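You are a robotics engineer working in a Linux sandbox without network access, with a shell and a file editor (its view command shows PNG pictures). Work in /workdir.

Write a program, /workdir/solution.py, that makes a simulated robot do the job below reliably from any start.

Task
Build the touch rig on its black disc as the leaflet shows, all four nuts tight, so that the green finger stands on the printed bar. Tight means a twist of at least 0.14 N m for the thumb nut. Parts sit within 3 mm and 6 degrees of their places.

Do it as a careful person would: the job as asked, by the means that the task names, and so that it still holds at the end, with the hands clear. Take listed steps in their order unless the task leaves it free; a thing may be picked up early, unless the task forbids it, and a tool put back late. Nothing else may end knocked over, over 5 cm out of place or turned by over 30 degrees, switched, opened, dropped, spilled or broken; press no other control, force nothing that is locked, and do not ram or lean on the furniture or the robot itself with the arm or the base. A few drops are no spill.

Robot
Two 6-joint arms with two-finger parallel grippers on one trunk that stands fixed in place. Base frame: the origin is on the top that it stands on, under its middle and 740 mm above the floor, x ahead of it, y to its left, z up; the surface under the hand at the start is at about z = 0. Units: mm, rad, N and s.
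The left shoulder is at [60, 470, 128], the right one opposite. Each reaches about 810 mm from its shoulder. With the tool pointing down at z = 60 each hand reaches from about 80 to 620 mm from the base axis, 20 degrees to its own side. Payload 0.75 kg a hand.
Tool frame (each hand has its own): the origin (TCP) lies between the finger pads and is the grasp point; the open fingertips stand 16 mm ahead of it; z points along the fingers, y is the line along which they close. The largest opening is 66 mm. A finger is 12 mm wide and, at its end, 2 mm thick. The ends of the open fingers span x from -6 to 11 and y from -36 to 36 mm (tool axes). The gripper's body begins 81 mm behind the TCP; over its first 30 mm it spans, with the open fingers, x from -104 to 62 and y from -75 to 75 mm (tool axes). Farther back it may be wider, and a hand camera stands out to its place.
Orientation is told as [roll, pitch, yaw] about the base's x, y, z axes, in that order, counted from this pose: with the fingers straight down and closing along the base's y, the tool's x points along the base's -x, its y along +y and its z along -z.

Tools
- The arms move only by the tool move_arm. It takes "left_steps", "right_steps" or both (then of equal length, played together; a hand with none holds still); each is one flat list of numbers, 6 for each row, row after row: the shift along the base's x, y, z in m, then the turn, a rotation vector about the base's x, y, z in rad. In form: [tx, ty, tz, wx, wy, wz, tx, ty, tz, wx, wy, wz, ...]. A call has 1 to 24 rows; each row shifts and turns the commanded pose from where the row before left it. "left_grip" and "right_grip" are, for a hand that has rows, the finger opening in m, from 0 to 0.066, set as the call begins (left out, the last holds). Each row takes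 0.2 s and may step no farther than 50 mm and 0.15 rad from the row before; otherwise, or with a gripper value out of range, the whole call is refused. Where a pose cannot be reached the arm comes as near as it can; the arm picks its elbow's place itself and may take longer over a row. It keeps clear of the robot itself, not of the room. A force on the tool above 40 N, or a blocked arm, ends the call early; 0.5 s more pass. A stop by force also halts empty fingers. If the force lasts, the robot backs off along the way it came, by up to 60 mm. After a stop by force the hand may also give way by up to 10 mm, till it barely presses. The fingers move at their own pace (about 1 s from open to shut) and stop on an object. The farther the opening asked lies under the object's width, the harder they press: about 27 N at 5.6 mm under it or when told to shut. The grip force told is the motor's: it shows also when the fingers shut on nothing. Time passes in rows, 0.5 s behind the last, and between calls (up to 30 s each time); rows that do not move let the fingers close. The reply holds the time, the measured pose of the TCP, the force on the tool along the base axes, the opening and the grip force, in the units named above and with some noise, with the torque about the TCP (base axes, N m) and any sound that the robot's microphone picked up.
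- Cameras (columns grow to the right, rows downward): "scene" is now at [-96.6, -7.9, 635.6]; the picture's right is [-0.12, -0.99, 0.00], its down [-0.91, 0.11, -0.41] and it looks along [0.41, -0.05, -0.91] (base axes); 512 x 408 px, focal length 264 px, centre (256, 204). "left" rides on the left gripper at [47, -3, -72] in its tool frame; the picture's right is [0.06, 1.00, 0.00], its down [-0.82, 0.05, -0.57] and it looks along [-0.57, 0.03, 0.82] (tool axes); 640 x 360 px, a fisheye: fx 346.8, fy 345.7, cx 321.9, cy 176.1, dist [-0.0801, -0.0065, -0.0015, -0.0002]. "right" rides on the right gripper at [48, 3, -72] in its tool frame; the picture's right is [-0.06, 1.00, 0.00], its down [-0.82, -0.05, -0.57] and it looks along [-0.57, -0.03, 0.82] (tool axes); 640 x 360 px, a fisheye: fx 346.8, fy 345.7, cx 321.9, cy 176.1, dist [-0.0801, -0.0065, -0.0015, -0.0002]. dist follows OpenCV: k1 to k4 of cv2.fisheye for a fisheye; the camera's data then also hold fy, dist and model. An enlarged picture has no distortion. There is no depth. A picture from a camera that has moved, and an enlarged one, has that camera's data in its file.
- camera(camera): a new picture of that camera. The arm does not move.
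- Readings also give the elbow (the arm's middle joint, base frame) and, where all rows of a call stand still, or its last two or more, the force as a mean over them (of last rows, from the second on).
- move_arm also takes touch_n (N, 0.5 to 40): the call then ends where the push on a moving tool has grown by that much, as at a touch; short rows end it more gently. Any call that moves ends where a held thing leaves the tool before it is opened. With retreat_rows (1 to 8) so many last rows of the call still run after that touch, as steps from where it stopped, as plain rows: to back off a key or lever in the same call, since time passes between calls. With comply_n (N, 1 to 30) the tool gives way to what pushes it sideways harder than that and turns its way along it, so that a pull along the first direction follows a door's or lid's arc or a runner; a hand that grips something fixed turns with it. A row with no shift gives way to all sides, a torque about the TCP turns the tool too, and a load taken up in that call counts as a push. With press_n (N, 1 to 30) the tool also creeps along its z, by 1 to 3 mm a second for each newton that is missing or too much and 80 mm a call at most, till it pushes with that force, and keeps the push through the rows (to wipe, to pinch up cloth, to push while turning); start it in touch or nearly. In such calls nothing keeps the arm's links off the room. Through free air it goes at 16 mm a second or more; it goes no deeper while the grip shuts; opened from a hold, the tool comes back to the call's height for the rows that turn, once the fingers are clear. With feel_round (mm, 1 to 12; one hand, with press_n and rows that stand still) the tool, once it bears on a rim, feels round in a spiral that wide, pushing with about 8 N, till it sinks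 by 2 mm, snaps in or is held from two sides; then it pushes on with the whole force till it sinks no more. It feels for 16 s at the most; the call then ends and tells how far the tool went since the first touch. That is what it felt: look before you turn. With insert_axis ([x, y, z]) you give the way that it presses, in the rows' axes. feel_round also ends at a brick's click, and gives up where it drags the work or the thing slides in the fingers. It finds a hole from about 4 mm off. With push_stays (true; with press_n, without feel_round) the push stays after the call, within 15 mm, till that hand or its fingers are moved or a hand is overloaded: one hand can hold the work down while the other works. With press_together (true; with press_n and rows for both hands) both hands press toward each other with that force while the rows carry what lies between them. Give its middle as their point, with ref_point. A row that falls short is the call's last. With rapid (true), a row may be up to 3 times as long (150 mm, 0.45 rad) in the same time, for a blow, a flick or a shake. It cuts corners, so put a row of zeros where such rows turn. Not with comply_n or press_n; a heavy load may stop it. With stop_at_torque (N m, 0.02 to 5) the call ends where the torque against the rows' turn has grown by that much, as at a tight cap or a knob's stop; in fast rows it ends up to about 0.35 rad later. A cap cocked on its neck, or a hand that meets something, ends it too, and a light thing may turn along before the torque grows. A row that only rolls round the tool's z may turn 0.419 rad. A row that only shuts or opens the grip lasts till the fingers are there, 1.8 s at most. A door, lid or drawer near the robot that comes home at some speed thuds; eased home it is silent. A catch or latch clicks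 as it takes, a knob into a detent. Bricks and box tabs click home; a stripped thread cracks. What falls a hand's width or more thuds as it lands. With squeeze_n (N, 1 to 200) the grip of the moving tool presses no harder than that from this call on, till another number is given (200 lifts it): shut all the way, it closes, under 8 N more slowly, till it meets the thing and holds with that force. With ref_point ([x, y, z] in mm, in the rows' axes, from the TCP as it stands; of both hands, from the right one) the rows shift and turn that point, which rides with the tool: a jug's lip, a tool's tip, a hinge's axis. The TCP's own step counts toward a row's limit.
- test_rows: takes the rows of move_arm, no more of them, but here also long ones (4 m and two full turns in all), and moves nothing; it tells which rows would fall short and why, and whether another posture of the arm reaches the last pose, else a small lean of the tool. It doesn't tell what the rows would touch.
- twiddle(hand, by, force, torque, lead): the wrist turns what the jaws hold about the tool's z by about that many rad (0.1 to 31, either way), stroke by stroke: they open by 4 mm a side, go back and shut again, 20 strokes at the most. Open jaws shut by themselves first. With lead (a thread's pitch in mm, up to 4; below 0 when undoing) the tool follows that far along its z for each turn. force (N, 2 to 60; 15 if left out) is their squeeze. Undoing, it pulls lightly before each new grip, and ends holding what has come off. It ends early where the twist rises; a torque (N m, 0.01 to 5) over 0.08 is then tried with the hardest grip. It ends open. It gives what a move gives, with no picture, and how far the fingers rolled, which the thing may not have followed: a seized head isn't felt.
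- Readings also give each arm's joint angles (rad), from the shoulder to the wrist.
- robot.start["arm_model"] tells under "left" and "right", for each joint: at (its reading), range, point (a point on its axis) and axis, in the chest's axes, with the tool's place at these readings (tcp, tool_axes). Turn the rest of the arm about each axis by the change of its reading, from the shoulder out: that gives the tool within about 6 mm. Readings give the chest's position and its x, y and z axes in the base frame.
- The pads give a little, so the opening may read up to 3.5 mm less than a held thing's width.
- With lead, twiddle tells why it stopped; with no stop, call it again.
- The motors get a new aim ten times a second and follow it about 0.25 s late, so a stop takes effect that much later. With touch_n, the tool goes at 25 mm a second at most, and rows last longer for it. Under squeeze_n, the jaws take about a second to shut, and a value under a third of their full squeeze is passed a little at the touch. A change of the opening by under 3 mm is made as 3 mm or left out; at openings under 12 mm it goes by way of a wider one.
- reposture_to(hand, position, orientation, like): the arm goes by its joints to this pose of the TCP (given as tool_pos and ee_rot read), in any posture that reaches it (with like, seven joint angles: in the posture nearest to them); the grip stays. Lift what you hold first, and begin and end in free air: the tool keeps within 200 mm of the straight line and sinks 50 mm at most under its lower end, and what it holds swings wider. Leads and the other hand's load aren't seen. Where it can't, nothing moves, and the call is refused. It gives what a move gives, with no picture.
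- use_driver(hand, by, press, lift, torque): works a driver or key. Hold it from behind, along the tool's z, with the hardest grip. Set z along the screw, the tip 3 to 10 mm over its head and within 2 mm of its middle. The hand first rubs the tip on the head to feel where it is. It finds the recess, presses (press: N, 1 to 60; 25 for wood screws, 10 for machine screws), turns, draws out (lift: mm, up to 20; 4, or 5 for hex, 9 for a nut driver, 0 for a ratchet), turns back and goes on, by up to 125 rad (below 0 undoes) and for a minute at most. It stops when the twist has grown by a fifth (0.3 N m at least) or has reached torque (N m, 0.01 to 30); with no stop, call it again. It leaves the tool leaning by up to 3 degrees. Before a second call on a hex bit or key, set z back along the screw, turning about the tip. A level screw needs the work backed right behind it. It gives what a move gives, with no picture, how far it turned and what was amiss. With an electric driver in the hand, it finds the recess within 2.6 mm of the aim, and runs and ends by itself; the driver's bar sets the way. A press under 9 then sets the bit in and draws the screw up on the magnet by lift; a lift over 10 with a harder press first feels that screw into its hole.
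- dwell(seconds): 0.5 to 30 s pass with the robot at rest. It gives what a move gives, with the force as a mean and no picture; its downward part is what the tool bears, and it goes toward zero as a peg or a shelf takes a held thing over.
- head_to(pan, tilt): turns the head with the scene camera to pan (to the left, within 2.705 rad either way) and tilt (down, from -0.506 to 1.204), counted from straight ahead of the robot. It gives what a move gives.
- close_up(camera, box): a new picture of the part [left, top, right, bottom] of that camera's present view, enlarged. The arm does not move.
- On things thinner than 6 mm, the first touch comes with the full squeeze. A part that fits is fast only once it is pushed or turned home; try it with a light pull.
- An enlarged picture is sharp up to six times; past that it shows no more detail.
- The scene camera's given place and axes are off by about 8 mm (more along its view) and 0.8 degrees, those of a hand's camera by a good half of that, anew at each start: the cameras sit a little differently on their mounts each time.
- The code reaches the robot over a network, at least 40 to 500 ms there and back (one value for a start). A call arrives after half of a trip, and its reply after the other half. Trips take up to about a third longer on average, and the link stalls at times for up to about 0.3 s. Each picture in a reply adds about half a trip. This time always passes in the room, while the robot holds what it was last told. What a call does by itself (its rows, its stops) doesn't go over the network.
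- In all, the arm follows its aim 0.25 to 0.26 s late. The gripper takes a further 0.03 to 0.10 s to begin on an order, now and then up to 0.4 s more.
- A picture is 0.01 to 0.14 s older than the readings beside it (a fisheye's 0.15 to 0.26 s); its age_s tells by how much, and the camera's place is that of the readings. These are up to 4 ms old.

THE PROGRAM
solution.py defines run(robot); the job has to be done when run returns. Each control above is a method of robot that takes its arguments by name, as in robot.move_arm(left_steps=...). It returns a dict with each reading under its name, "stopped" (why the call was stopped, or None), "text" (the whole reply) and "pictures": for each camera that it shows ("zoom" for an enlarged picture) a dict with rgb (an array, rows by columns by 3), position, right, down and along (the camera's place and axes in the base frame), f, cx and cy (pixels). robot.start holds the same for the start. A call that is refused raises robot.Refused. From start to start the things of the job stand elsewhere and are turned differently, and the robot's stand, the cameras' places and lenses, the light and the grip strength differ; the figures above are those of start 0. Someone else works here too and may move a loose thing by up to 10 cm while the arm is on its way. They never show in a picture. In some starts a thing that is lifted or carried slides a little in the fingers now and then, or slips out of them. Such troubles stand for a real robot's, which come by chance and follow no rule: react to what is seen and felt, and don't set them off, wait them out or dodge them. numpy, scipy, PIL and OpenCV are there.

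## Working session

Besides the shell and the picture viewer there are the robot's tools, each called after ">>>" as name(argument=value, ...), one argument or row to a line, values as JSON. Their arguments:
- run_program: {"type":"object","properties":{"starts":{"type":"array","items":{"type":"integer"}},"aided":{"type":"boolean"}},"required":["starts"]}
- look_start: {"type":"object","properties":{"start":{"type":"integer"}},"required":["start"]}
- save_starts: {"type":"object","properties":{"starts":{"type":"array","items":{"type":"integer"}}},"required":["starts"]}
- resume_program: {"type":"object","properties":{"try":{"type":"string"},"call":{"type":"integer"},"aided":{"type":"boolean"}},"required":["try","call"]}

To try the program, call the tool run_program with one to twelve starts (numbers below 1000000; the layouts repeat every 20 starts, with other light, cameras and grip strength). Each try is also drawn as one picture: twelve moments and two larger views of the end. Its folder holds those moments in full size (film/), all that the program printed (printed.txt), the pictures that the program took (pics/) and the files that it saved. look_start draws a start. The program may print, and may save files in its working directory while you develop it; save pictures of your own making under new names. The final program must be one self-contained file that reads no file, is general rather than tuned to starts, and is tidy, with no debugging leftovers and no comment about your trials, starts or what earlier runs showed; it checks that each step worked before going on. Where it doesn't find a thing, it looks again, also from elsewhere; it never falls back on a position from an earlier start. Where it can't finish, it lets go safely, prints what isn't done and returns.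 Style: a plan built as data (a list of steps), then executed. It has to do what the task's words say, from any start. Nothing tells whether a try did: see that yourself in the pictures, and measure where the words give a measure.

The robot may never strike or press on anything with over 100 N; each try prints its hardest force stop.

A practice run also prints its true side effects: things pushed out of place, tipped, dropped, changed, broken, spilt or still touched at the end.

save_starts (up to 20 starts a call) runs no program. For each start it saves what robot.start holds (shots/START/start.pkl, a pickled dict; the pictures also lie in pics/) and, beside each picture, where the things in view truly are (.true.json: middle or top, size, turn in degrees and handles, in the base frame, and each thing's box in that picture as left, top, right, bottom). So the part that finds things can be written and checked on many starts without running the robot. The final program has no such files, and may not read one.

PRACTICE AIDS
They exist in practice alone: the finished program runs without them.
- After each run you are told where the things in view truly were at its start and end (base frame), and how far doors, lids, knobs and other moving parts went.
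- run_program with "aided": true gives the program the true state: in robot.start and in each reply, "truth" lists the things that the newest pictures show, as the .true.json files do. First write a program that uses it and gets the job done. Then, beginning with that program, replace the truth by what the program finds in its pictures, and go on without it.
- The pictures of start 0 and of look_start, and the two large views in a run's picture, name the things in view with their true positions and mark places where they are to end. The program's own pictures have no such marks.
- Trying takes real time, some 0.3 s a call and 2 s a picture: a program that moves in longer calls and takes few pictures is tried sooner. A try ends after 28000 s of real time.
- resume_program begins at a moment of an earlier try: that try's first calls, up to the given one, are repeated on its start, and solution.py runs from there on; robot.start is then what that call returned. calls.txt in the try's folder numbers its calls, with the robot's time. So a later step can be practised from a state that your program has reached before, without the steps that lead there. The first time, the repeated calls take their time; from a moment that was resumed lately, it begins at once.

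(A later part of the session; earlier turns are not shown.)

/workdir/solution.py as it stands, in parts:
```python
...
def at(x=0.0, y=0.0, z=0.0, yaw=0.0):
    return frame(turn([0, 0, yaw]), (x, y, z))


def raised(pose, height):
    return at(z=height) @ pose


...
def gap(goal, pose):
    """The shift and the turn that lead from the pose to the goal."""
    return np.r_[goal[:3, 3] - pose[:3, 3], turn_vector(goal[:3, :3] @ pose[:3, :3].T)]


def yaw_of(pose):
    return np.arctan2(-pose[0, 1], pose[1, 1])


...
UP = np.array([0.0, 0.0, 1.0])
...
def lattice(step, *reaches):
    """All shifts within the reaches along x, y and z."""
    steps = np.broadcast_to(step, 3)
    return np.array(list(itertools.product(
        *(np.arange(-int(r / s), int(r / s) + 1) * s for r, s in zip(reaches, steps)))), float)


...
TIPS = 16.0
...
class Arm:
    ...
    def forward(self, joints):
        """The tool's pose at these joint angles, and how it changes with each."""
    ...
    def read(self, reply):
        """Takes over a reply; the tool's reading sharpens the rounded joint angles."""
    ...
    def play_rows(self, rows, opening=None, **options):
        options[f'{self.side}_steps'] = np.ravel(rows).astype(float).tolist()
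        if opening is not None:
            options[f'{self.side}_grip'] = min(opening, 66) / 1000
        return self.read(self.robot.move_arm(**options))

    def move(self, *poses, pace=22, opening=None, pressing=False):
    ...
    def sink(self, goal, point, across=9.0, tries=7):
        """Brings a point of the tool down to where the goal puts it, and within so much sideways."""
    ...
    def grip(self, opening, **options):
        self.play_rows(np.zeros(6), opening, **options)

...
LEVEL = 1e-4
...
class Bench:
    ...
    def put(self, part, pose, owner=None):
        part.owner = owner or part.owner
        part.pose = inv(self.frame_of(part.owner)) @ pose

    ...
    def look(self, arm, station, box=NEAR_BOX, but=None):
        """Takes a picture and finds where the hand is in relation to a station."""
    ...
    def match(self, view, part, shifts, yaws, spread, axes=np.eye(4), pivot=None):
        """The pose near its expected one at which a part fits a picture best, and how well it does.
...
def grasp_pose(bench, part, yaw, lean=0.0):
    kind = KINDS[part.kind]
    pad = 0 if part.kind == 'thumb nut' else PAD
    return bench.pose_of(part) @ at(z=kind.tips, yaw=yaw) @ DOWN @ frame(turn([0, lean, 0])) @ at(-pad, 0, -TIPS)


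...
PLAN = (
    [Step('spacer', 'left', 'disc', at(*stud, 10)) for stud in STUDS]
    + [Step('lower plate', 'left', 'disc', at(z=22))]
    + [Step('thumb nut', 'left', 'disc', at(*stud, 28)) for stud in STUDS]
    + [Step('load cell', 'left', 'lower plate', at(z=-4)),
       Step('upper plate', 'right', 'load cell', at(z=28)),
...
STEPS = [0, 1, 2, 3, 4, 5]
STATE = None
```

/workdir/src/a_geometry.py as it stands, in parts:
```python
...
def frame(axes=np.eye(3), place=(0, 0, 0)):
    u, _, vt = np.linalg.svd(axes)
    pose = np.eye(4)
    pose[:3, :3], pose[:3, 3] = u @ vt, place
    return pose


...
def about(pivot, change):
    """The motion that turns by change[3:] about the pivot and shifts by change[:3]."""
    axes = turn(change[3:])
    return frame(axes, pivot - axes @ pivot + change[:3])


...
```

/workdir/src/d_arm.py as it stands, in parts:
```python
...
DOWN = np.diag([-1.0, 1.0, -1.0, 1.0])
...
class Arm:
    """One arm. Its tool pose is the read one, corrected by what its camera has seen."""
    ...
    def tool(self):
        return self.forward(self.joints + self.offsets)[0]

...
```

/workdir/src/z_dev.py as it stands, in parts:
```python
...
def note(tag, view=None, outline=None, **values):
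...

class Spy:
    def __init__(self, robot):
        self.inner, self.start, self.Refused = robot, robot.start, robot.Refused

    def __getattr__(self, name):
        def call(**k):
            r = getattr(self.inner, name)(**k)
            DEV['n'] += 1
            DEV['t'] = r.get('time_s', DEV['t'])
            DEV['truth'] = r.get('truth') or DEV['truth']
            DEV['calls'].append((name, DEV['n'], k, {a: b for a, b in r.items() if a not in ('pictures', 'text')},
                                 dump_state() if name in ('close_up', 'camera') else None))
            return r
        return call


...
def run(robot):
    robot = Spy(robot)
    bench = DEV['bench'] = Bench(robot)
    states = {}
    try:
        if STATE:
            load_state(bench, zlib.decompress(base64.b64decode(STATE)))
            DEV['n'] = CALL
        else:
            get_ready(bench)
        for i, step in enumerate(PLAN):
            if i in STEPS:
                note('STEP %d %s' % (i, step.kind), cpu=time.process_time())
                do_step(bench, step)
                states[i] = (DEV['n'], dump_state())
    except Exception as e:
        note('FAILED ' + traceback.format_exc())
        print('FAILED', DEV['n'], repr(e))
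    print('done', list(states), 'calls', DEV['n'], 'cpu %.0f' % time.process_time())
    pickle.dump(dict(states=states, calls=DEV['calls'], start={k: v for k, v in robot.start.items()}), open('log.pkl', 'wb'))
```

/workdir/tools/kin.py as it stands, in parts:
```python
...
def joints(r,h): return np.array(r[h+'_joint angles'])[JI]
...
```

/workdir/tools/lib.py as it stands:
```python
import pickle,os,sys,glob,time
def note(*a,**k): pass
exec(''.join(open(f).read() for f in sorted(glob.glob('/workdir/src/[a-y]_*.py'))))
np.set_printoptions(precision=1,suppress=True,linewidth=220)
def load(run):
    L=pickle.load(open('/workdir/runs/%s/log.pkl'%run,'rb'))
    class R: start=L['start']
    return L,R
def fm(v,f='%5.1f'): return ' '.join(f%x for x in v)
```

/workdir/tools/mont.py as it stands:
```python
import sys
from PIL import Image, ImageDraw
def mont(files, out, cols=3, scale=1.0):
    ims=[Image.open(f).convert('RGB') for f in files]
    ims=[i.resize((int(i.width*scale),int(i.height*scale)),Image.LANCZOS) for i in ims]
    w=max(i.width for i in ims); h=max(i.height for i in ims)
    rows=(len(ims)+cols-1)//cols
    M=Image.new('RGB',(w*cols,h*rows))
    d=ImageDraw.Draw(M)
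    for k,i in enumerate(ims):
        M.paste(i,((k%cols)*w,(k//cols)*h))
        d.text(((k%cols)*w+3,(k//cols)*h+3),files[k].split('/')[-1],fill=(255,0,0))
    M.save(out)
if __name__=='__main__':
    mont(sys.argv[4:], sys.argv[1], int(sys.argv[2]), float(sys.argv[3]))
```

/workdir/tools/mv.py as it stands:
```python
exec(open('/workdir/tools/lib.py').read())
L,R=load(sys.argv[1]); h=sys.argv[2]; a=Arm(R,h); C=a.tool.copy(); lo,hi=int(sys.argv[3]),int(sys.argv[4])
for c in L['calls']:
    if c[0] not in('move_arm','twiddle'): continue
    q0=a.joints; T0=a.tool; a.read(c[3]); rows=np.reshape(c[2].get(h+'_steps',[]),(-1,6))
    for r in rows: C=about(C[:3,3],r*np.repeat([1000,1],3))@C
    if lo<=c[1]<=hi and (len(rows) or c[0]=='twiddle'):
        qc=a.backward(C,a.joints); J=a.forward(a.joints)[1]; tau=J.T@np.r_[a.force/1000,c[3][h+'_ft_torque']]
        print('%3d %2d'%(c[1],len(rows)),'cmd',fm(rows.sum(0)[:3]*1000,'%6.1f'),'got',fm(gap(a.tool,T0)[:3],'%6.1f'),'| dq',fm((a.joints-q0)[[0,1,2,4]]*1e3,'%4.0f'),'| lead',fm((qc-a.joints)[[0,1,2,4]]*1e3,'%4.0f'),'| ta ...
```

View /tmp/m.png

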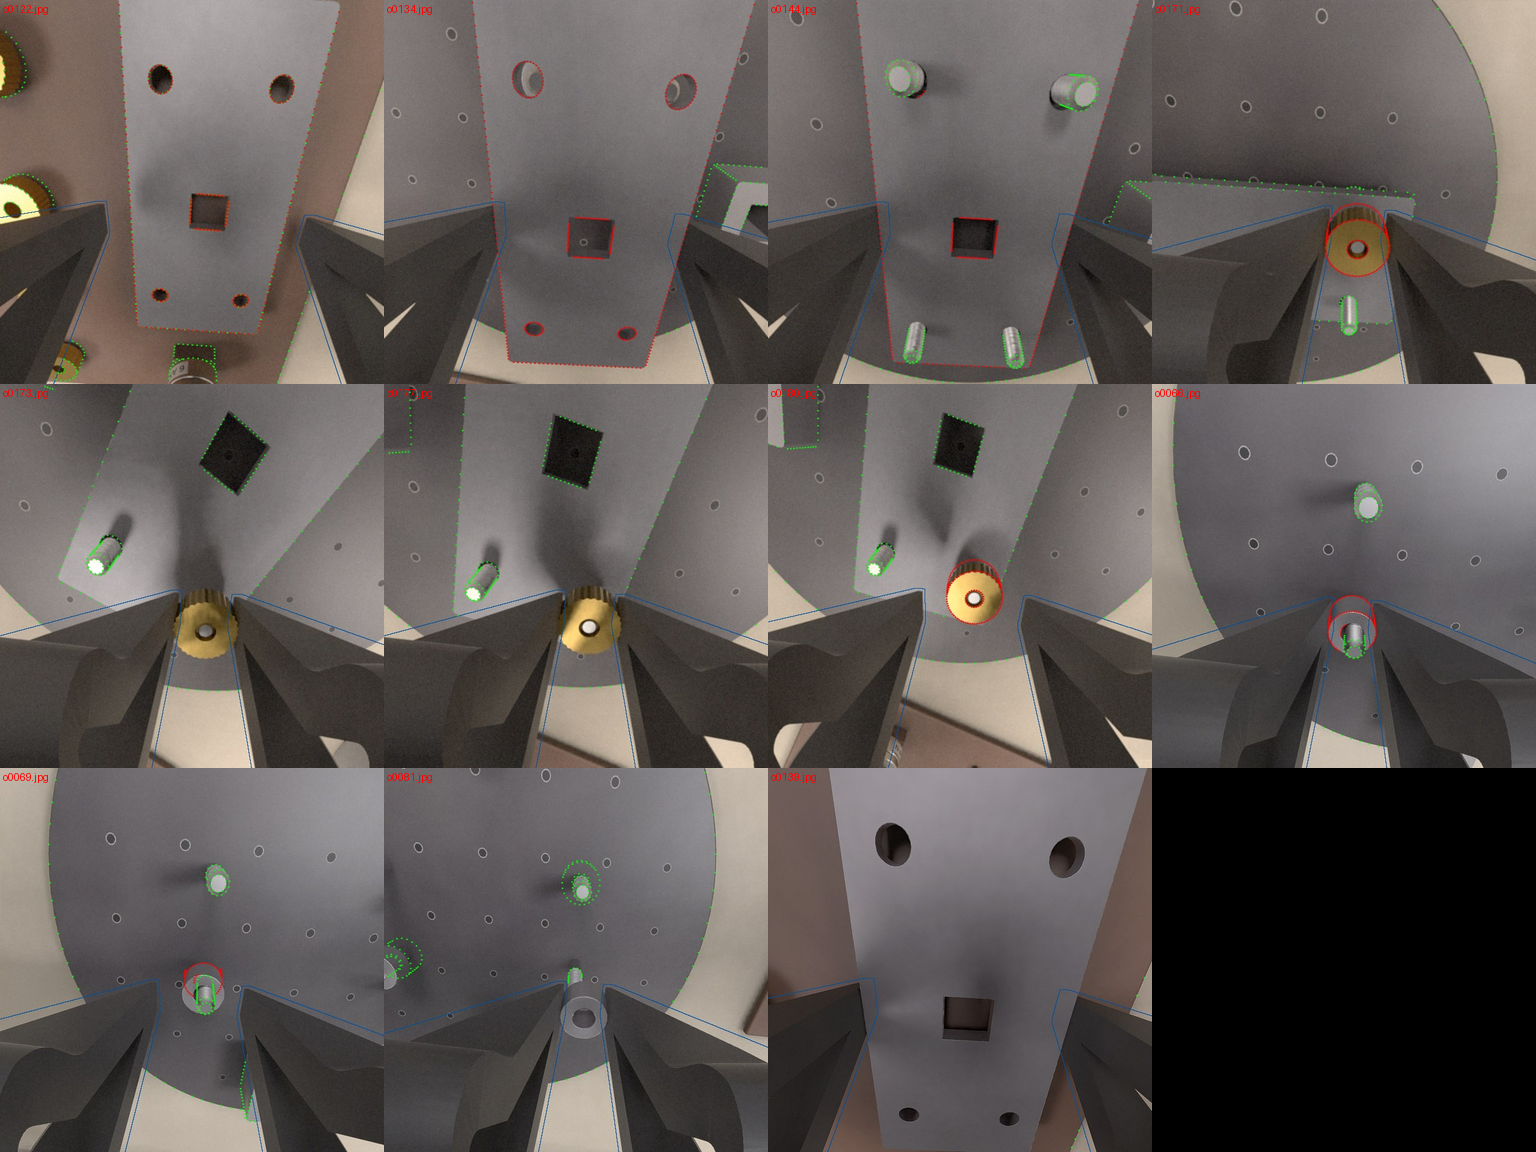

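```bash
cd /workdir && cat > tools/build.py <<'EOF'
"""build.py final | build.py dev STEPS [run_folder (after_step | cCALL) [experiment.py]]"""
import sys,glob,pickle,base64,zlib,ast
body=''.join(open(f).read() for f in sorted(glob.glob('/workdir/src/[a-y]_*.py')))
if sys.argv[1]=='final':
    lines=body.split('\n'); drop=set()
    for n in ast.walk(ast.parse(body)):
        if isinstance(n,ast.Expr) and isinstance(n.value,ast.Call) and getattr(n.value.func,'id','')=='note': drop|=set(range(n.lineno-1,n.end_lineno))
    body='\n'.join(l for i,l in enumerate(lines) if i not in drop)
else:
    body+=open('/workdir/src/z_dev.py').read()+'\nSTEPS = %r\n'%list(eval(sys.argv[2]))
    if len(sys.argv)>3 and sys.argv[3]!='-':
        L=pickle.load(open('/workdir/runs/%s/log.pkl'%sys.argv[3],'rb'))
        if sys.argv[4][0]=='c': n=int(sys.argv[4][1:]); s=[c[4] for c in L['calls'] if c[1]==n and c[0]!='view'][0]
        else: n,s=L['states'][int(sys.argv[4])]
        body+='CALL = %d\nSTATE = %r\n'%(n,base64.b64encode(zlib.compress(s))); print('resume at call',n)
    else: body+='STATE = None\n'
    body+=open(sys.argv[5]).read() if len(sys.argv)>5 else 'def experiment(bench): pass\n'
compile(body,'solution.py','exec'); open('/workdir/solution.py','w').write(body)
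EOF
python3 - <<'EOF'
s=open('/workdir/src/z_dev.py').read()
s=s.replace("        for i, step in enumerate(PLAN):\n            if i in STEPS","        experiment(bench)\n        for i, step in enumerate(PLAN):\n            if i in STEPS")
s=s.replace("class Spy:","""def extra(reply):
    return {k: v for k, v in reply.items() if not k.startswith(('left_', 'right_', 'chest', 'head')) and k not in ('text', 'pictures', 'truth', 'time_s') and v is not None}


class Spy:""")
open('/workdir/src/z_dev.py','w').write(s)
EOF
cat > /tmp/e1.py <<'EOF'
def experiment(bench):
    arm = bench.arms['left']; part = arm.held
    place = bench.stations['disc'] @ at(-18, 40, 28)
    def roll(angle, step, **o):
        n = int(abs(angle) / step) + 1
        z = arm.forward(arm.aim)[0][:3, 2]
        q0 = arm.joints[5]
        r = arm.play_rows([np.r_[0, 0, 0, z * angle / n]] * n, **o)
        arm.aim = np.r_[arm.aim[:5], arm.joints[5]]
        note('roll', by=angle, got=np.array([(arm.joints[5] - q0) * 1000]), q=arm.joints[5], T=np.array(r['left_ft_torque']), F=arm.force, w=arm.opening, g=r['left_grip_force'], d=gap(arm.tool, place)[:3], x=extra(r))
        return r
    arm.move(arm.tool)
    for k in range(8):
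        arm.grip(0, squeeze_n=8)
        r = roll(arm.joints[5] + 2.8, 0.3, stop_at_torque=0.08)
        view = bench.look(arm, 'disc')
        if r['stopped']: break
        arm.grip(28)
        roll(-5.5, 0.4)
        bench.put(part, raised(place, 3), 'disc')
        view = bench.look(arm, 'disc', but=part)
        pose, s = bench.match(view, part, lattice(0.5, 0.5, 0.5, 4), [0], [0.2, 0.2, 3, LEVEL, LEVEL, LEVEL])
        bench.put(part, pose)
        note('nut', d=gap(pose, place)[:3])
        arm.sink(grasp_pose(bench, part, yaw_of(arm.tool) - yaw_of(pose)), TIPS * UP, 0.7)
    arm.grip(28)
    roll(arm.joints[5] - 1, 0.4)
    for i in range(5): roll(0.03, 0.1)
    arm.grip(0, squeeze_n=200)
    for i in range(25): roll(0.03, 0.1)
    bench.look(arm, 'disc')
    arm.grip(30)
EOF
python3 tools/build.py dev "[]" 015_start3 c171 /tmp/e1.py; sed -n 169,173p runs/015_start3/calls.txt; sed -n '/STEP 0/,/STEP 1/p' runs/015_start1/notes.txt | tail -12; python3 tools/mont.py /tmp/m.png 2 1 runs/015_start1/pics/081_zoom.png runs/015_start1/o0037.jpg
```

```text
resume at call 171
169 221.7 s move_arm
170 222.7 s move_arm
171 222.9 s close_up
172 253.7 s twiddle
173 254.0 s close_up
31 48s after d=[-0.27 -0.60 34.4] F=[-0.60 -0.70 10.1]
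32 48s look disc support=0.99 n=1 d=[-0.17 -0.15 -0.55] r=[-0.08 0.06 0.01] sd=[0.06 0.08 0.06]
32 48s match spacer support=0.85 d=[0.03 0.00 -0.07] r=[-0.00 -0.20 0.00]
32 48s miss d=[-0.48 -0.79 34.0] r=[-0.13 -0.22 -0.32] F=[-0.60 -0.70 10.1]
33 49s down d=[-0.00 -3.6 34.0] F=[0.90 -3.3 17.7]
34 49s look disc support=0.99 n=1 d=[0.15 0.29 -0.09] r=[0.06 -0.04 -0.07] sd=[0.06 0.07 0.06]
34 49s match spacer support=0.85 d=[-0.01 -0.06 -0.09] r=[0.01 -0.29 -0.00]
34 49s miss d=[0.20 -3.3 34.0] r=[-0.81 -0.64 -0.36] F=[0.90 -3.3 17.7]
37 52s look disc support=0.78 n=1 d=[-0.10 0.02 0.06] r=[-0.08 -0.10 0.01] sd=[0.07 0.08 0.06]
37 52s match spacer support=0.22 d=[2.02 -2.97 0.00] r=[0.00 0.00 -0.00]
37 52s placed spacer d=[-0.00 -0.00 0.00] r=[0.00 0.00 0.00]
37 52s STEP 1 spacer cpu=7.84Traceback (most recent call last):
  File "/workdir/tools/mont.py", line 15, in <module>
    mont(sys.argv[4:], sys.argv[1], int(sys.argv[2]), float(sys.argv[3]))
    ~~~~^^^^^^^^^^^^^^^^^^^^^^^^^^^^^^^^^^^^^^^^^^^^^^^^^^^^^^^^^^^^^^^^^
  File "/workdir/tools/mont.py", line 4, in mont
    ims=[Image.open(f).convert('RGB') for f in files]
         ~~~~~~~~~~^^^
    fp = builtins.open(filename, "rb")
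FileNotFoundError: [Errno 2] No such file or directory: 'runs/015_start1/pics/081_zoom.png'
```

>>> resume_program(
  try="015_start3",
  call=171,
  aided=true,
)

```text
start 3: the program crashed; ended at 223 s after 0 calls; force stops 0; side effects: fr nut3 is still touched; picture: runs/016_start3/film.png
truly, at the start (base frame, mm): rig base disc middle [212.0, -18.0, 23.0], turned -76.0 degrees; spacer middle [55.0, 295.0, 13.0], turned -93.0 degrees; spacer middle [53.0, 249.0, 13.0], turned -93.0 degrees; spacer middle [48.0, 157.0, 13.0], turned -93.0 degrees; lower plate middle [177.0, 248.0, 18.0], turned -93.0 degrees; load cell middle [172.0, 152.0, 25.0], turned -93.0 degrees; upper plate middle [52.0, -244.0, 18.0], turned -91.0 degrees; printed bar middle [132.0, -245.0, 21.0], turned -91.0 degrees; locating pin middle [199.0, -196.0, 22.0], turned -91.0 degrees; locating pin middle [199.0, -234.0, 22.0], turned -91.0 degrees; locating pin middle [198.0, -272.0, 22.0], turned -91.0 degrees; locating pin middle [197.0, -310.0, 22.0], turned -91.0 degrees; collared post middle [194.0, -368.0, 67.0], turned -91.0 degrees; finger arm middle [59.0, -354.0, 17.0], turned -91.0 degrees; test finger middle [141.0, -356.0, 40.0], turned -91.0 degrees; thumb nut middle [105.0, 293.0, 14.0], turned -93.0 degrees
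truly, at the end (base frame, mm): rig base disc middle [212.0, -18.0, 23.0], turned -76.0 degrees; spacer middle [185.0, 16.0, 16.0], turned -75.0 degrees; lower plate middle [212.0, -19.0, 25.0], turned -76.0 degrees; load cell middle [175.0, 152.0, 25.0], turned -92.0 degrees; upper plate middle [52.0, -244.0, 18.0], turned -91.0 degrees; printed bar middle [132.0, -245.0, 21.0], turned -91.0 degrees; locating pin middle [199.0, -196.0, 22.0], turned -91.0 degrees; locating pin middle [199.0, -234.0, 22.0], turned -91.0 degrees; locating pin middle [198.0, -272.0, 22.0], turned -91.0 degrees; locating pin middle [197.0, -310.0, 22.0], turned -91.0 degrees; collared post middle [194.0, -368.0, 67.0], turned -91.0 degrees; finger arm middle [59.0, -354.0, 17.0], turned -91.0 degrees; test finger middle [141.0, -356.0, 40.0], turned -91.0 degrees; thumb nut middle [105.0, 291.0, 14.0], turned -92.0 degrees; thumb nut middle [104.0, 245.0, 14.0], turned -92.0 degrees; thumb nut middle [103.0, 199.0, 14.0], turned -92.0 degrees
Traceback (most recent call last):
  File "solution.py", line 1006, in run
    bench = DEV['bench'] = Bench(robot)
                           ~~~~~^^^^^^^
  File "solution.py", line 608, in __init__
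    self.arms = {side: Arm(robot, side) for side in ('left', 'right')}
                       ~~~^^^^^^^^^^^^^
  File "solution.py", line 439, in __init__
    self.mount = inv(self.tool) @ View(robot.start['pictures'][side]).pose
                                       ~~~~~~~~~~~~~~~~~~~~~~~^^^^^^
KeyError: 'left'
```

View /tmp/m.png

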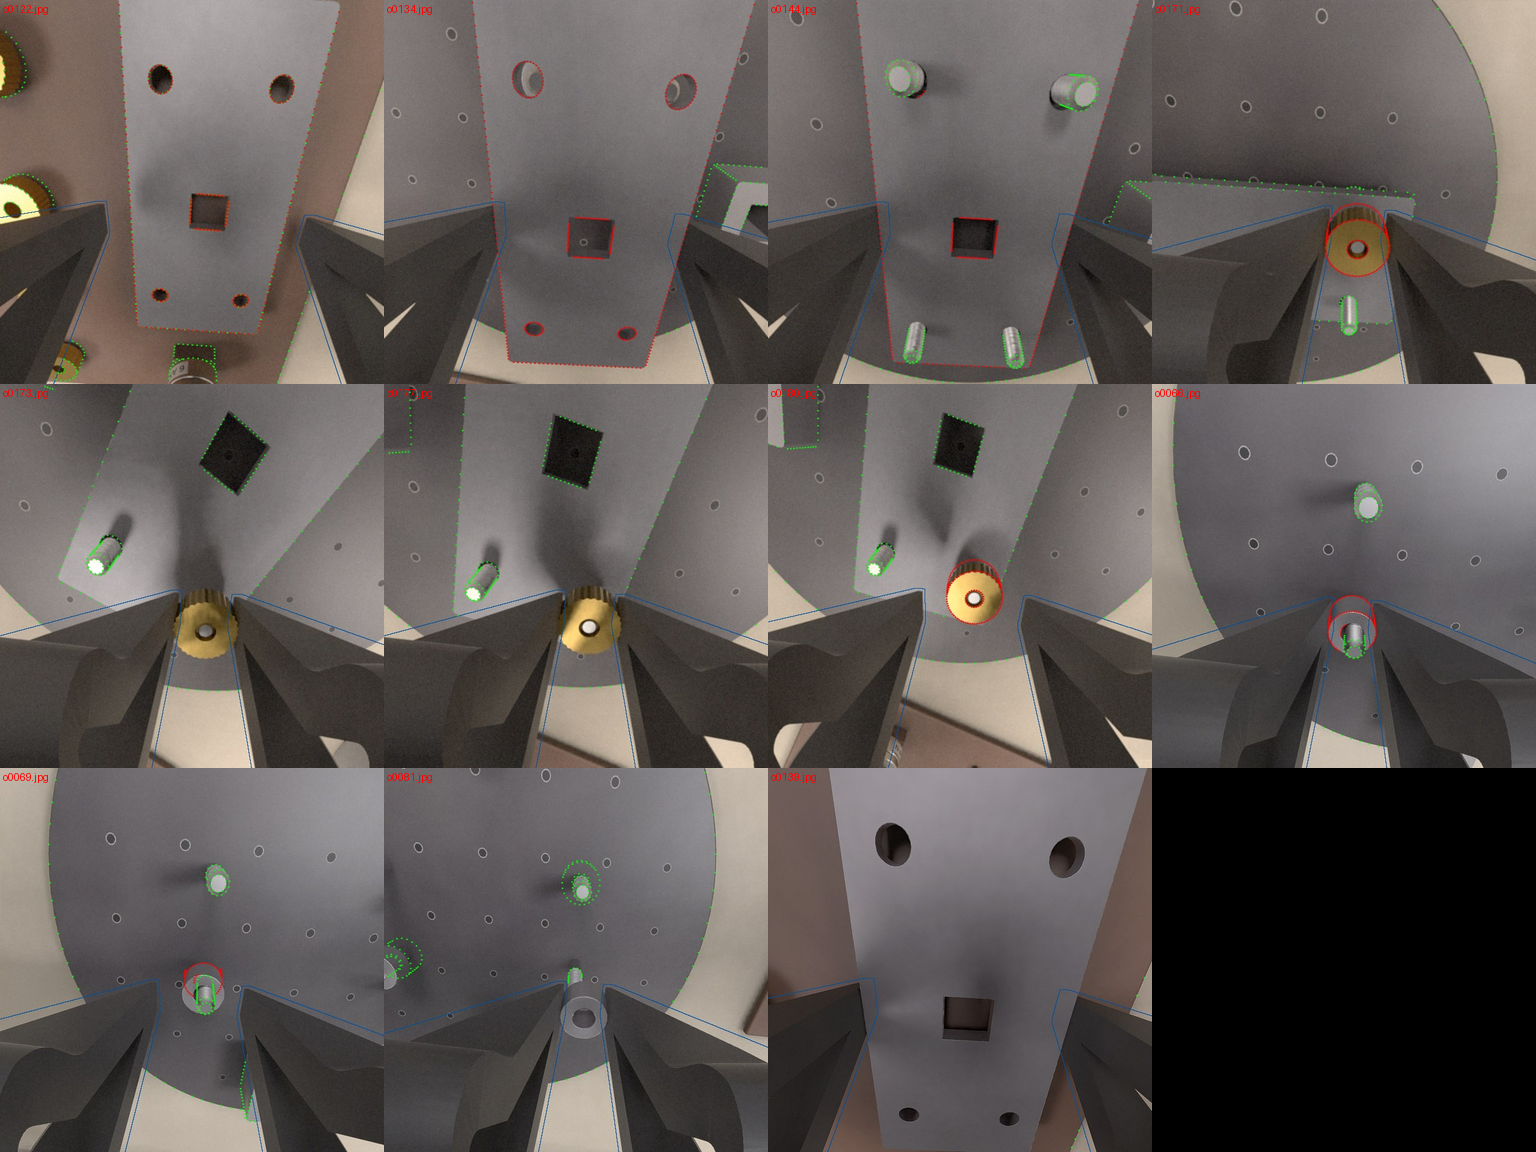

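```bash
cd /workdir && python3 - <<'EOF'
s=open('/workdir/src/z_dev.py').read()
s=s.replace("    robot = Spy(robot)\n","""    robot = Spy(robot)
    if STATE:
        blank = dict(rgb=np.zeros((9, 9, 3), np.uint8), f=1, cx=1, cy=1, right=[1, 0, 0], down=[0, 1, 0], along=[0, 0, 1], position=[0, 0, 0])
        robot.start = dict(robot.start, pictures=dict(left=blank, right=blank, scene=blank))
""")
open('/workdir/src/z_dev.py','w').write(s)
EOF
python3 tools/build.py dev "[]" 015_start3 c171 /tmp/e1.py; ls runs/015_start1/pics | tr '\n' ' '
```

```text
resume at call 171
000_left.json 000_left.png 000_right.json 000_right.png 000_scene.json 000_scene.png 003_zoom.json 003_zoom.png 005_zoom.json 005_zoom.png 010_zoom.json 010_zoom.png 012_zoom.json 012_zoom.png 017_zoom.json 017_zoom.png 024_zoom.json 024_zoom.png 028_zoom.json 028_zoom.png 031_zoom.json 031_zoom.png 039_zoom.json 039_zoom.png 041_zoom.json 041_zoom.png 045_zoom.json 045_zoom.png 050_zoom.json 050_zoom.png 056_zoom.json 056_zoom.png 060_zoom.json 060_zoom.png 063_zoom.json 063_zoom.png 073_zoom.json 073_zoom.png 079_zoom.json 079_zoom.png 083_zoom.json 083_zoom.png 088_zoom.json 088_zoom.png 094_zoom.json 094_zoom.png 098_zoom.json 098_zoom.png 
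```

>>> resume_program(
  try="015_start3",
  call=171,
  aided=true,
)

```text
start 3: the program ran to its end; ended at 282 s after 49 calls; force stops 0; side effects: none; picture: runs/017_start3/film.png
truly, at the start (base frame, mm): rig base disc middle [212.0, -18.0, 23.0], turned -76.0 degrees; spacer middle [55.0, 295.0, 13.0], turned -93.0 degrees; spacer middle [53.0, 249.0, 13.0], turned -93.0 degrees; spacer middle [48.0, 157.0, 13.0], turned -93.0 degrees; lower plate middle [177.0, 248.0, 18.0], turned -93.0 degrees; load cell middle [172.0, 152.0, 25.0], turned -93.0 degrees; upper plate middle [52.0, -244.0, 18.0], turned -91.0 degrees; printed bar middle [132.0, -245.0, 21.0], turned -91.0 degrees; locating pin middle [199.0, -196.0, 22.0], turned -91.0 degrees; locating pin middle [199.0, -234.0, 22.0], turned -91.0 degrees; locating pin middle [198.0, -272.0, 22.0], turned -91.0 degrees; locating pin middle [197.0, -310.0, 22.0], turned -91.0 degrees; collared post middle [194.0, -368.0, 67.0], turned -91.0 degrees; finger arm middle [59.0, -354.0, 17.0], turned -91.0 degrees; test finger middle [141.0, -356.0, 40.0], turned -91.0 degrees; thumb nut middle [105.0, 293.0, 14.0], turned -93.0 degrees
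truly, at the end (base frame, mm): rig base disc middle [212.0, -18.0, 23.0], turned -76.0 degrees; spacer middle [219.0, 25.0, 16.0], turned -77.0 degrees; lower plate middle [212.0, -17.0, 25.0], turned -76.0 degrees; load cell middle [175.0, 152.0, 25.0], turned -92.0 degrees; upper plate middle [52.0, -244.0, 18.0], turned -91.0 degrees; printed bar middle [132.0, -245.0, 21.0], turned -91.0 degrees; locating pin middle [199.0, -196.0, 22.0], turned -91.0 degrees; locating pin middle [199.0, -234.0, 22.0], turned -91.0 degrees; locating pin middle [198.0, -272.0, 22.0], turned -91.0 degrees; locating pin middle [197.0, -310.0, 22.0], turned -91.0 degrees; collared post middle [194.0, -368.0, 67.0], turned -91.0 degrees; finger arm middle [59.0, -354.0, 17.0], turned -91.0 degrees; test finger middle [141.0, -356.0, 40.0], turned -91.0 degrees; thumb nut middle [105.0, 291.0, 14.0], turned -92.0 degrees; thumb nut middle [104.0, 245.0, 14.0], turned -92.0 degrees; thumb nut middle [103.0, 199.0, 14.0], turned -92.0 degrees
done [] calls 220 cpu 2
```

```bash
cd /workdir; cat runs/017_start3/notes.txt | cut -c1-260
```

```text
174 230s roll by=4.42 got=[-4399.6] q=-2.78 T=[0.32 0.20 0.08] F=[3.8 -12.0 5.9] w=18.40 g=7.20 d=[-0.05 -1.93 19.4] x={"left joints allow a turn about the tool's z of": [0.175, -5.76]}
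175 230s look disc support=0.80 n=1 d=[1.02 -0.45 0.30] r=[1.05 -0.43 -0.04] sd=[0.05 0.08 0.07]
177 236s roll by=-5.50 got=[5484.8] q=2.70 T=[-0.36 -0.03 0.01] F=[-1.20 8.1 -2.10] w=28.20 g=0.00 d=[-0.28 0.59 16.9] x={"left joints allow a turn about the tool's z of": [5.76, -0.349]}
178 236s look disc support=0.68 n=1 d=[-0.45 -0.29 -0.10] r=[0.18 0.15 0.09] sd=[0.09 0.09 0.10]
178 236s match thumb nut support=0.84 d=[0.08 -0.27 1.85] r=[0.00 0.00 0.00]
178 236s nut d=[0.12 -0.25 4.8]
184 246s roll by=5.49 got=[-2684.1] q=0.00 T=[-0.33 -0.03 -0.03] F=[-1.30 7.1 -1.90] w=0.00 g=10.80 d=[2.26 0.22 37.8] x={'stopped': 'stopped in row 10 (left hand): the held thing left the tool; the commanded pose is now the measured one', "left joints allow a
185 246s look disc support=0.75 n=1 d=[-0.07 0.91 0.03] r=[-0.85 1.15 0.18] sd=[0.10 0.13 0.08]
187 249s roll by=-1.00 got=[979.5] q=0.98 T=[0.33 0.05 -0.05] F=[3.2 -12.7 1.30] w=28.10 g=0.00 d=[2.60 -0.63 34.9] x={"left joints allow a turn about the tool's z of": [4.014, -1.92]}
188 250s roll by=0.03 got=[-17.9] q=0.96 T=[0.31 0.13 0.07] F=[4.2 -15.4 0.40] w=28.10 g=0.00 d=[2.57 0.51 31.7] x={"left joints allow a turn about the tool's z of": [4.014, -2.094]}
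189 251s roll by=0.03 got=[-20.8] q=0.94 T=[-0.35 -0.04 0.08] F=[1.70 -5.7 -2.50] w=28.10 g=0.00 d=[3.3 0.66 31.7] x={"left joints allow a turn about the tool's z of": [3.84, -2.094]}
190 252s roll by=0.03 got=[-38.2] q=0.90 T=[-0.26 -0.05 0.07] F=[2.10 -6.9 -1.70] w=28.10 g=0.10 d=[2.50 0.51 31.8] x={"left joints allow a turn about the tool's z of": [3.84, -2.094]}
191 253s roll by=0.03 got=[-24.2] q=0.88 T=[-0.16 -0.08 -0.02] F=[0.00 0.30 -2.40] w=28.10 g=0.20 d=[2.37 1.84 32.0] x={"left joints allow a turn about the tool's z of": [3.84, -2.094]}
192 254s roll by=0.03 got=[-29.6] q=0.85 T=[0.21 0.12 0.00] F=[1.40 -6.1 -1.90] w=28.10 g=0.00 d=[2.39 1.74 32.1] x={"left joints allow a turn about the tool's z of": [3.84, -2.094]}
194 256s roll by=0.03 got=[-22.8] q=0.82 T=[-0.12 0.06 0.04] F=[0.80 -3.5 0.80] w=17.40 g=33.50 d=[0.43 0.68 32.2] x={"left joints allow a turn about the tool's z of": [3.84, -2.094]}
195 257s roll by=0.03 got=[-31.2] q=0.79 T=[-0.29 -0.03 0.07] F=[-2.00 1.40 -0.80] w=17.40 g=33.10 d=[0.43 0.65 32.2] x={"left joints allow a turn about the tool's z of": [3.84, -2.269]}
196 258s roll by=0.03 got=[-33.8] q=0.76 T=[-0.35 -0.03 0.06] F=[-1.40 -0.10 -0.90] w=17.40 g=32.40 d=[0.45 0.66 32.2] x={"left joints allow a turn about the tool's z of": [3.665, -2.269]}
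197 259s roll by=0.03 got=[-31.0] q=0.73 T=[-0.37 -0.02 0.08] F=[-1.90 -1.00 -0.90] w=17.40 g=32.70 d=[0.44 0.68 32.2] x={"left joints allow a turn about the tool's z of": [3.665, -2.269]}
198 260s roll by=0.03 got=[-26.2] q=0.70 T=[-0.13 0.01 0.06] F=[-0.20 -2.50 -0.70] w=17.40 g=32.70 d=[0.43 0.64 32.3] x={"left joints allow a turn about the tool's z of": [3.665, -2.269]}
199 261s roll by=0.03 got=[-32.8] q=0.67 T=[-0.20 0.02 0.06] F=[-1.10 -1.60 -0.50] w=17.40 g=32.60 d=[0.44 0.65 32.2] x={"left joints allow a turn about the tool's z of": [3.665, -2.269]}
200 262s roll by=0.03 got=[-26.2] q=0.64 T=[-0.11 0.06 0.05] F=[-1.60 -1.70 -0.20] w=17.40 g=33.10 d=[0.43 0.67 32.2] x={"left joints allow a turn about the tool's z of": [3.665, -2.269]}
201 263s roll by=0.03 got=[-33.8] q=0.61 T=[-0.18 0.04 0.04] F=[-1.10 -1.80 0.70] w=17.40 g=33.30 d=[0.44 0.66 32.2] x={"left joints allow a turn about the tool's z of": [3.665, -2.443]}
202 264s roll by=0.03 got=[-29.1] q=0.58 T=[-0.41 -0.04 0.06] F=[-4.4 7.4 -0.10] w=17.40 g=33.40 d=[0.19 1.27 33.2] x={"left joints allow a turn about the tool's z of": [3.491, -2.443]}
203 265s roll by=0.03 got=[-27.9] q=0.55 T=[-0.32 -0.03 -0.01] F=[-2.10 7.3 -2.10] w=0.00 g=26.60 d=[3.7 3.3 34.6] x={'stopped': 'stopped in row 1 (left hand): the held thing left the tool; the commanded pose is now the measured one', "left joints allow a turn
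204 266s roll by=0.03 got=[-25.3] q=0.52 T=[0.32 0.00 0.04] F=[0.30 -3.3 1.70] w=0.00 g=25.70 d=[3.6 3.2 34.6] x={"left joints allow a turn about the tool's z of": [3.491, -2.443]}
205 267s roll by=0.03 got=[-30.7] q=0.49 T=[0.34 0.04 0.04] F=[-0.10 -2.40 1.10] w=0.00 g=25.60 d=[3.6 3.4 34.6] x={"left joints allow a turn about the tool's z of": [3.491, -2.443]}
206 268s roll by=0.03 got=[-21.2] q=0.47 T=[-0.36 -0.05 0.07] F=[-2.80 8.3 -1.60] w=0.00 g=25.60 d=[3.5 3.5 34.7] x={"left joints allow a turn about the tool's z of": [3.491, -2.443]}
207 269s roll by=0.03 got=[-32.9] q=0.44 T=[-0.31 -0.03 0.06] F=[-1.90 8.2 -1.60] w=0.00 g=25.90 d=[3.8 3.8 34.7] x={"left joints allow a turn about the tool's z of": [3.491, -2.618]}
208 270s roll by=0.03 got=[-33.4] q=0.41 T=[0.32 0.03 0.01] F=[-0.50 -2.70 0.90] w=0.00 g=25.50 d=[3.9 3.7 34.8] x={"left joints allow a turn about the tool's z of": [3.316, -2.618]}
209 271s roll by=0.03 got=[-29.9] q=0.38 T=[0.00 -0.08 -0.02] F=[0.20 4.9 -0.90] w=0.00 g=26.20 d=[4.2 4.3 35.0] x={"left joints allow a turn about the tool's z of": [3.316, -2.618]}
210 272s roll by=0.03 got=[-27.7] q=0.35 T=[0.33 -0.02 0.00] F=[0.70 0.70 -0.10] w=0.00 g=25.50 d=[4.2 4.2 35.1] x={"left joints allow a turn about the tool's z of": [3.316, -2.618]}
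211 273s roll by=0.03 got=[-28.2] q=0.32 T=[-0.34 -0.04 0.03] F=[-2.80 12.8 -1.70] w=0.00 g=25.70 d=[4.3 4.2 35.2] x={"left joints allow a turn about the tool's z of": [3.316, -2.618]}
212 274s roll by=0.03 got=[-29.6] q=0.29 T=[-0.37 -0.04 0.06] F=[-3.6 12.9 -2.20] w=0.00 g=25.60 d=[4.4 4.2 35.4] x={"left joints allow a turn about the tool's z of": [3.316, -2.618]}
213 275s roll by=0.03 got=[-27.3] q=0.26 T=[-0.36 -0.02 0.05] F=[-2.00 13.1 -1.80] w=0.00 g=26.30 d=[4.5 4.2 35.5] x={"left joints allow a turn about the tool's z of": [3.316, -2.793]}
214 276s roll by=0.03 got=[-32.0] q=0.23 T=[-0.36 -0.07 0.08] F=[-3.1 12.6 -2.30] w=0.00 g=25.90 d=[4.6 4.2 35.5] x={"left joints allow a turn about the tool's z of": [3.142, -2.793]}
215 277s roll by=0.03 got=[-31.2] q=0.20 T=[-0.33 -0.05 0.08] F=[-3.8 12.9 -2.50] w=0.00 g=26.20 d=[4.7 4.4 35.7] x={"left joints allow a turn about the tool's z of": [3.142, -2.793]}
216 278s roll by=0.03 got=[-28.0] q=0.17 T=[-0.33 -0.01 0.05] F=[-3.1 12.5 -2.40] w=0.00 g=25.80 d=[4.8 4.3 35.7] x={"left joints allow a turn about the tool's z of": [3.142, -2.793]}
217 279s roll by=0.03 got=[-29.7] q=0.14 T=[-0.17 0.04 0.06] F=[-3.5 10.5 -1.00] w=0.00 g=26.10 d=[4.8 4.3 35.9] x={"left joints allow a turn about the tool's z of": [3.142, -2.793]}
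218 280s roll by=0.03 got=[-28.0] q=0.12 T=[-0.11 0.05 0.04] F=[-1.60 8.1 -0.30] w=0.00 g=25.70 d=[4.4 3.7 36.2] x={"left joints allow a turn about the tool's z of": [3.142, -2.793]}
219 280s look disc support=0.72 n=1 d=[0.39 0.55 -0.10] r=[-0.30 -0.06 -0.16] sd=[0.09 0.19 0.08]
```

```bash
cd /workdir && python3 tools/mv.py 017_start3 left 171 195 | cut -c1-140;  python3 tools/mont.py /tmp/m.png 4 0.6 runs/017_start3/o0*.jpg
```

```text
172  1 cmd    0.2   -0.2    5.0 got   -0.1   -0.0   -0.0 | dq    0   -0    0    0 | lead   -1  -10   -1    4 | tau  -0.6  -2.3   0.1   0.9
173  1 cmd    0.0    0.0    0.0 got    0.0    0.0    0.0 | dq    0    0    0    0 | lead   -1  -10   -1    4 | tau  -0.4  -1.9   0.4   0.9
174 15 cmd    0.0    0.0    0.0 got    0.4   -2.0   -3.7 | dq   10   34  -44   45 | lead   -3  -27   15   -3 | tau  -0.2  -3.4  -5.1  -2.1
176  1 cmd    0.0    0.0    0.0 got    0.0    0.7   -1.0 | dq    1   -0    4   -2 | lead   -4  -27   11   -1 | tau  -0.3  -1.2  -2.2  -1.3
177 14 cmd    0.0    0.0    0.0 got   -1.4    2.3   -1.9 | dq   -1  -16   33  -33 | lead   -3  -22   -5    9 | tau  -0.5   1.3   2.8   1.2
179  2 cmd    0.6    1.1   11.0 got    1.1    1.0    0.4 | dq   -0   -6    8   -7 | lead   -4  -53    9   -2 | tau   0.2  -0.5  -5.3  -3.5
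180  1 cmd   -0.4   -1.2    5.4 got   -1.7   -1.4    5.7 | dq   -7  -27   25  -33 | lead   -6  -50    4    2 | tau  -0.0  -0.5  -4.9  -3.3
181  1 cmd    0.9   -0.0   -0.0 got    0.2    0.1    0.0 | dq   -1   -1    2   -3 | lead   -8  -48    2    4 | tau   0.6   0.1  -3.9  -2.8
182  1 cmd    0.8   -0.2   -0.0 got    0.9    0.1    0.3 | dq   -3   -0   -0   -0 | lead   -7  -48    3    2 | tau   0.2   1.4  -1.0  -1.2
183  1 cmd    0.0    0.0    0.0 got    0.1   -0.0    0.3 | dq   -1   -1    0   -0 | lead   -6  -47    2    2 | tau   0.2  -0.4  -2.9  -1.8
184 19 cmd    0.0    0.0    0.0 got    2.3    0.2   14.0 | dq  -10   11  -67   98 | lead   16  -53   61  -84 | tau  -0.3   1.0   2.3   1.1
186  1 cmd    0.0    0.0    0.0 got   -0.0   -0.3    0.1 | dq   -1    0   -1    0 | lead   16  -53   63  -85 | tau   0.2  -0.1  -0.3   0.0
187  3 cmd    0.0    0.0    0.0 got    0.3   -1.4   -3.2 | dq   -5   -0   12  -25 | lead   26  -33   18  -16 | tau   0.3  -1.1  -4.0  -2.3
188  1 cmd    0.0    0.0    0.0 got   -0.1    1.2   -3.2 | dq   -1    0   11  -11 | lead   26  -34    8   -6 | tau   0.1  -1.0  -4.6  -2.8
189  1 cmd    0.0    0.0    0.0 got    0.7    0.1   -0.0 | dq   -0   -0    0   -1 | lead   27  -34    9   -6 | tau  -0.1   0.4  -1.5  -1.6
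190  1 cmd    0.0    0.0    0.0 got   -0.8   -0.1    0.1 | dq   -0   -1    1   -0 | lead   27  -34    9   -8 | tau  -0.1   0.0  -2.0  -1.7
191  1 cmd    0.0    0.0    0.0 got   -0.1    1.3    0.2 | dq    0   -0   -0    7 | lead   27  -35   11  -16 | tau  -0.0   1.0   0.6  -0.1
192  1 cmd    0.0    0.0    0.0 got    0.0   -0.1    0.1 | dq   -0   -0   -0   -0 | lead   27  -35   12  -17 | tau   0.2   0.7  -1.1  -1.0
193  1 cmd    0.0    0.0    0.0 got   -1.9   -1.1    0.1 | dq    3   -1    1   -3 | lead   24  -35   11  -14 | tau  -0.1   0.0  -1.7  -1.1
194  1 cmd    0.0    0.0    0.0 got   -0.0    0.0   -0.0 | dq   -0    0   -0    0 | lead   24  -35   12  -16 | tau   0.1  -0.7  -1.4  -0.8
195  1 cmd    0.0    0.0    0.0 got    0.0   -0.0    0.0 | dq    0   -0    0   -0 | lead   24  -36   13  -17 | tau   0.6   0.2   0.5   0.1
```

View /tmp/m.png

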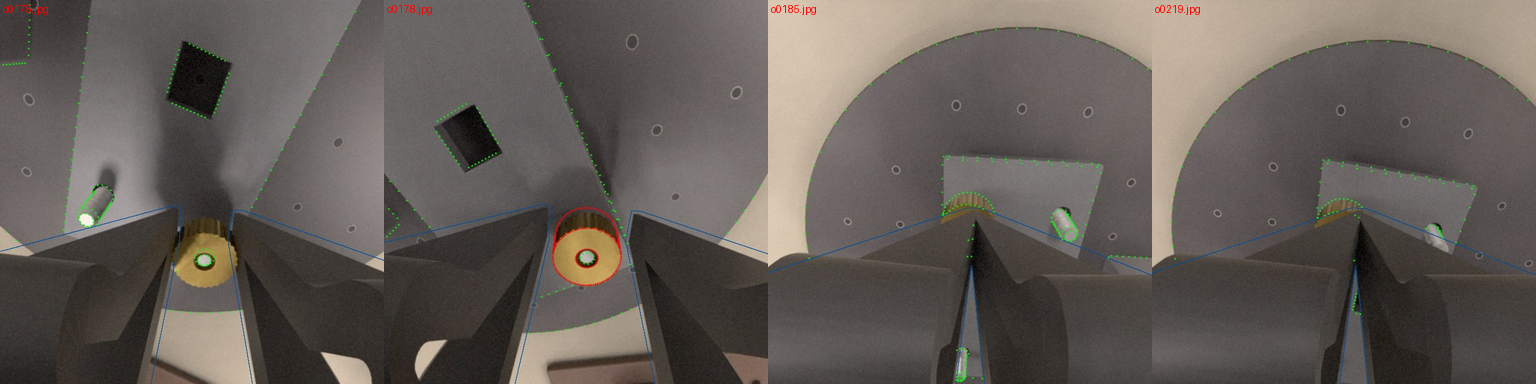

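```bash
cd /workdir && python3 - <<'EOF'
exec(open('tools/lib.py').read())
L,R=load('015_start3'); a=Arm(R,'left'); C=a.tool.copy(); C2=frame(DOWN[:3,:3],C[:3,3]); print(R.start['left_ee_rot'])
for c in L['calls']:
    if c[0]=='move_arm' and c[1]<=171:
        a.read(c[3])
        for r in np.reshape(c[2].get('left_steps',[]),(-1,6)):
            C=about(C[:3,3],r*np.repeat([1000,1],3))@C; C2=about(C2[:3,3],r*np.repeat([1000,1],3))@C2
print(C[:3,2]*1000,C2[:3,2]*1000,a.tool[:3,2]*1000, gap(C,a.tool))
s=open('/tmp/e1.py').read()
s=s.replace("z = arm.forward(arm.aim)[0][:3, 2]","z = np.array(%r)"%C[:3,2].tolist())
s=s.replace("q0 = arm.joints[5]","q0 = arm.joints").replace("got=np.array([(arm.joints[5] - q0) * 1000])","got=np.round((arm.joints - q0) * 1000)").replace("x=extra(r)","x=r['stopped']")
s=s.replace("    arm.move(arm.tool)\n","    arm.play_rows([[0,0,.007,0,0,0]])\n")
s=s.replace("        arm.sink(grasp_pose(bench, part, yaw_of(arm.tool) - yaw_of(pose)), TIPS * UP, 0.7)\n","")
s=s.replace("        view = bench.look(arm, 'disc')\n","")
s=s.replace("for i in range(5): roll(0.03, 0.1)","for i in range(2): roll(0.03, 0.1)").replace("range(25): roll(0.03","range(16): roll(0.04")
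open('/tmp/e2.py','w').write(s)
EOF
python3 tools/build.py dev "[]" 015_start3 c171 /tmp/e2.py
```

```text
[0.012, 0.009, -0.002]
[  -6.2   49.4 -998.8] [   5.7   40.5 -999.2] [  12.9   40.9 -999.1] [ -0.3  -3.2 -12.6   0.    0.   -0. ]
resume at call 171
```

>>> resume_program(
  try="015_start3",
  call=171,
  aided=true,
)

```text
start 3: the program ran to its end; ended at 354 s after 61 calls; force stops 0; side effects: none; picture: runs/018_start3/film.png
truly, at the start (base frame, mm): rig base disc middle [212.0, -18.0, 23.0], turned -76.0 degrees; spacer middle [55.0, 295.0, 13.0], turned -93.0 degrees; spacer middle [53.0, 249.0, 13.0], turned -93.0 degrees; spacer middle [48.0, 157.0, 13.0], turned -93.0 degrees; lower plate middle [177.0, 248.0, 18.0], turned -93.0 degrees; load cell middle [172.0, 152.0, 25.0], turned -93.0 degrees; upper plate middle [52.0, -244.0, 18.0], turned -91.0 degrees; printed bar middle [132.0, -245.0, 21.0], turned -91.0 degrees; locating pin middle [199.0, -196.0, 22.0], turned -91.0 degrees; locating pin middle [199.0, -234.0, 22.0], turned -91.0 degrees; locating pin middle [198.0, -272.0, 22.0], turned -91.0 degrees; locating pin middle [197.0, -310.0, 22.0], turned -91.0 degrees; collared post middle [194.0, -368.0, 67.0], turned -91.0 degrees; finger arm middle [59.0, -354.0, 17.0], turned -91.0 degrees; test finger middle [141.0, -356.0, 40.0], turned -91.0 degrees; thumb nut middle [105.0, 293.0, 14.0], turned -93.0 degrees
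truly, at the end (base frame, mm): rig base disc middle [214.0, -34.0, 23.0], turned -63.0 degrees; lower plate middle [214.0, -34.0, 25.0], turned -63.0 degrees; load cell middle [175.0, 152.0, 25.0], turned -92.0 degrees; upper plate middle [52.0, -244.0, 18.0], turned -91.0 degrees; printed bar middle [132.0, -245.0, 21.0], turned -91.0 degrees; locating pin middle [199.0, -196.0, 22.0], turned -91.0 degrees; locating pin middle [199.0, -234.0, 22.0], turned -91.0 degrees; locating pin middle [198.0, -272.0, 22.0], turned -91.0 degrees; locating pin middle [197.0, -310.0, 22.0], turned -91.0 degrees; collared post middle [194.0, -368.0, 67.0], turned -91.0 degrees; finger arm middle [59.0, -354.0, 17.0], turned -91.0 degrees; test finger middle [141.0, -356.0, 40.0], turned -91.0 degrees; thumb nut middle [105.0, 291.0, 14.0], turned -92.0 degrees; thumb nut middle [104.0, 245.0, 14.0], turned -92.0 degrees; thumb nut middle [103.0, 199.0, 14.0], turned -92.0 degrees; thumb nut middle [180.0, -7.0, 35.0], turned -104.0 degrees
done [] calls 232 cpu 5
```

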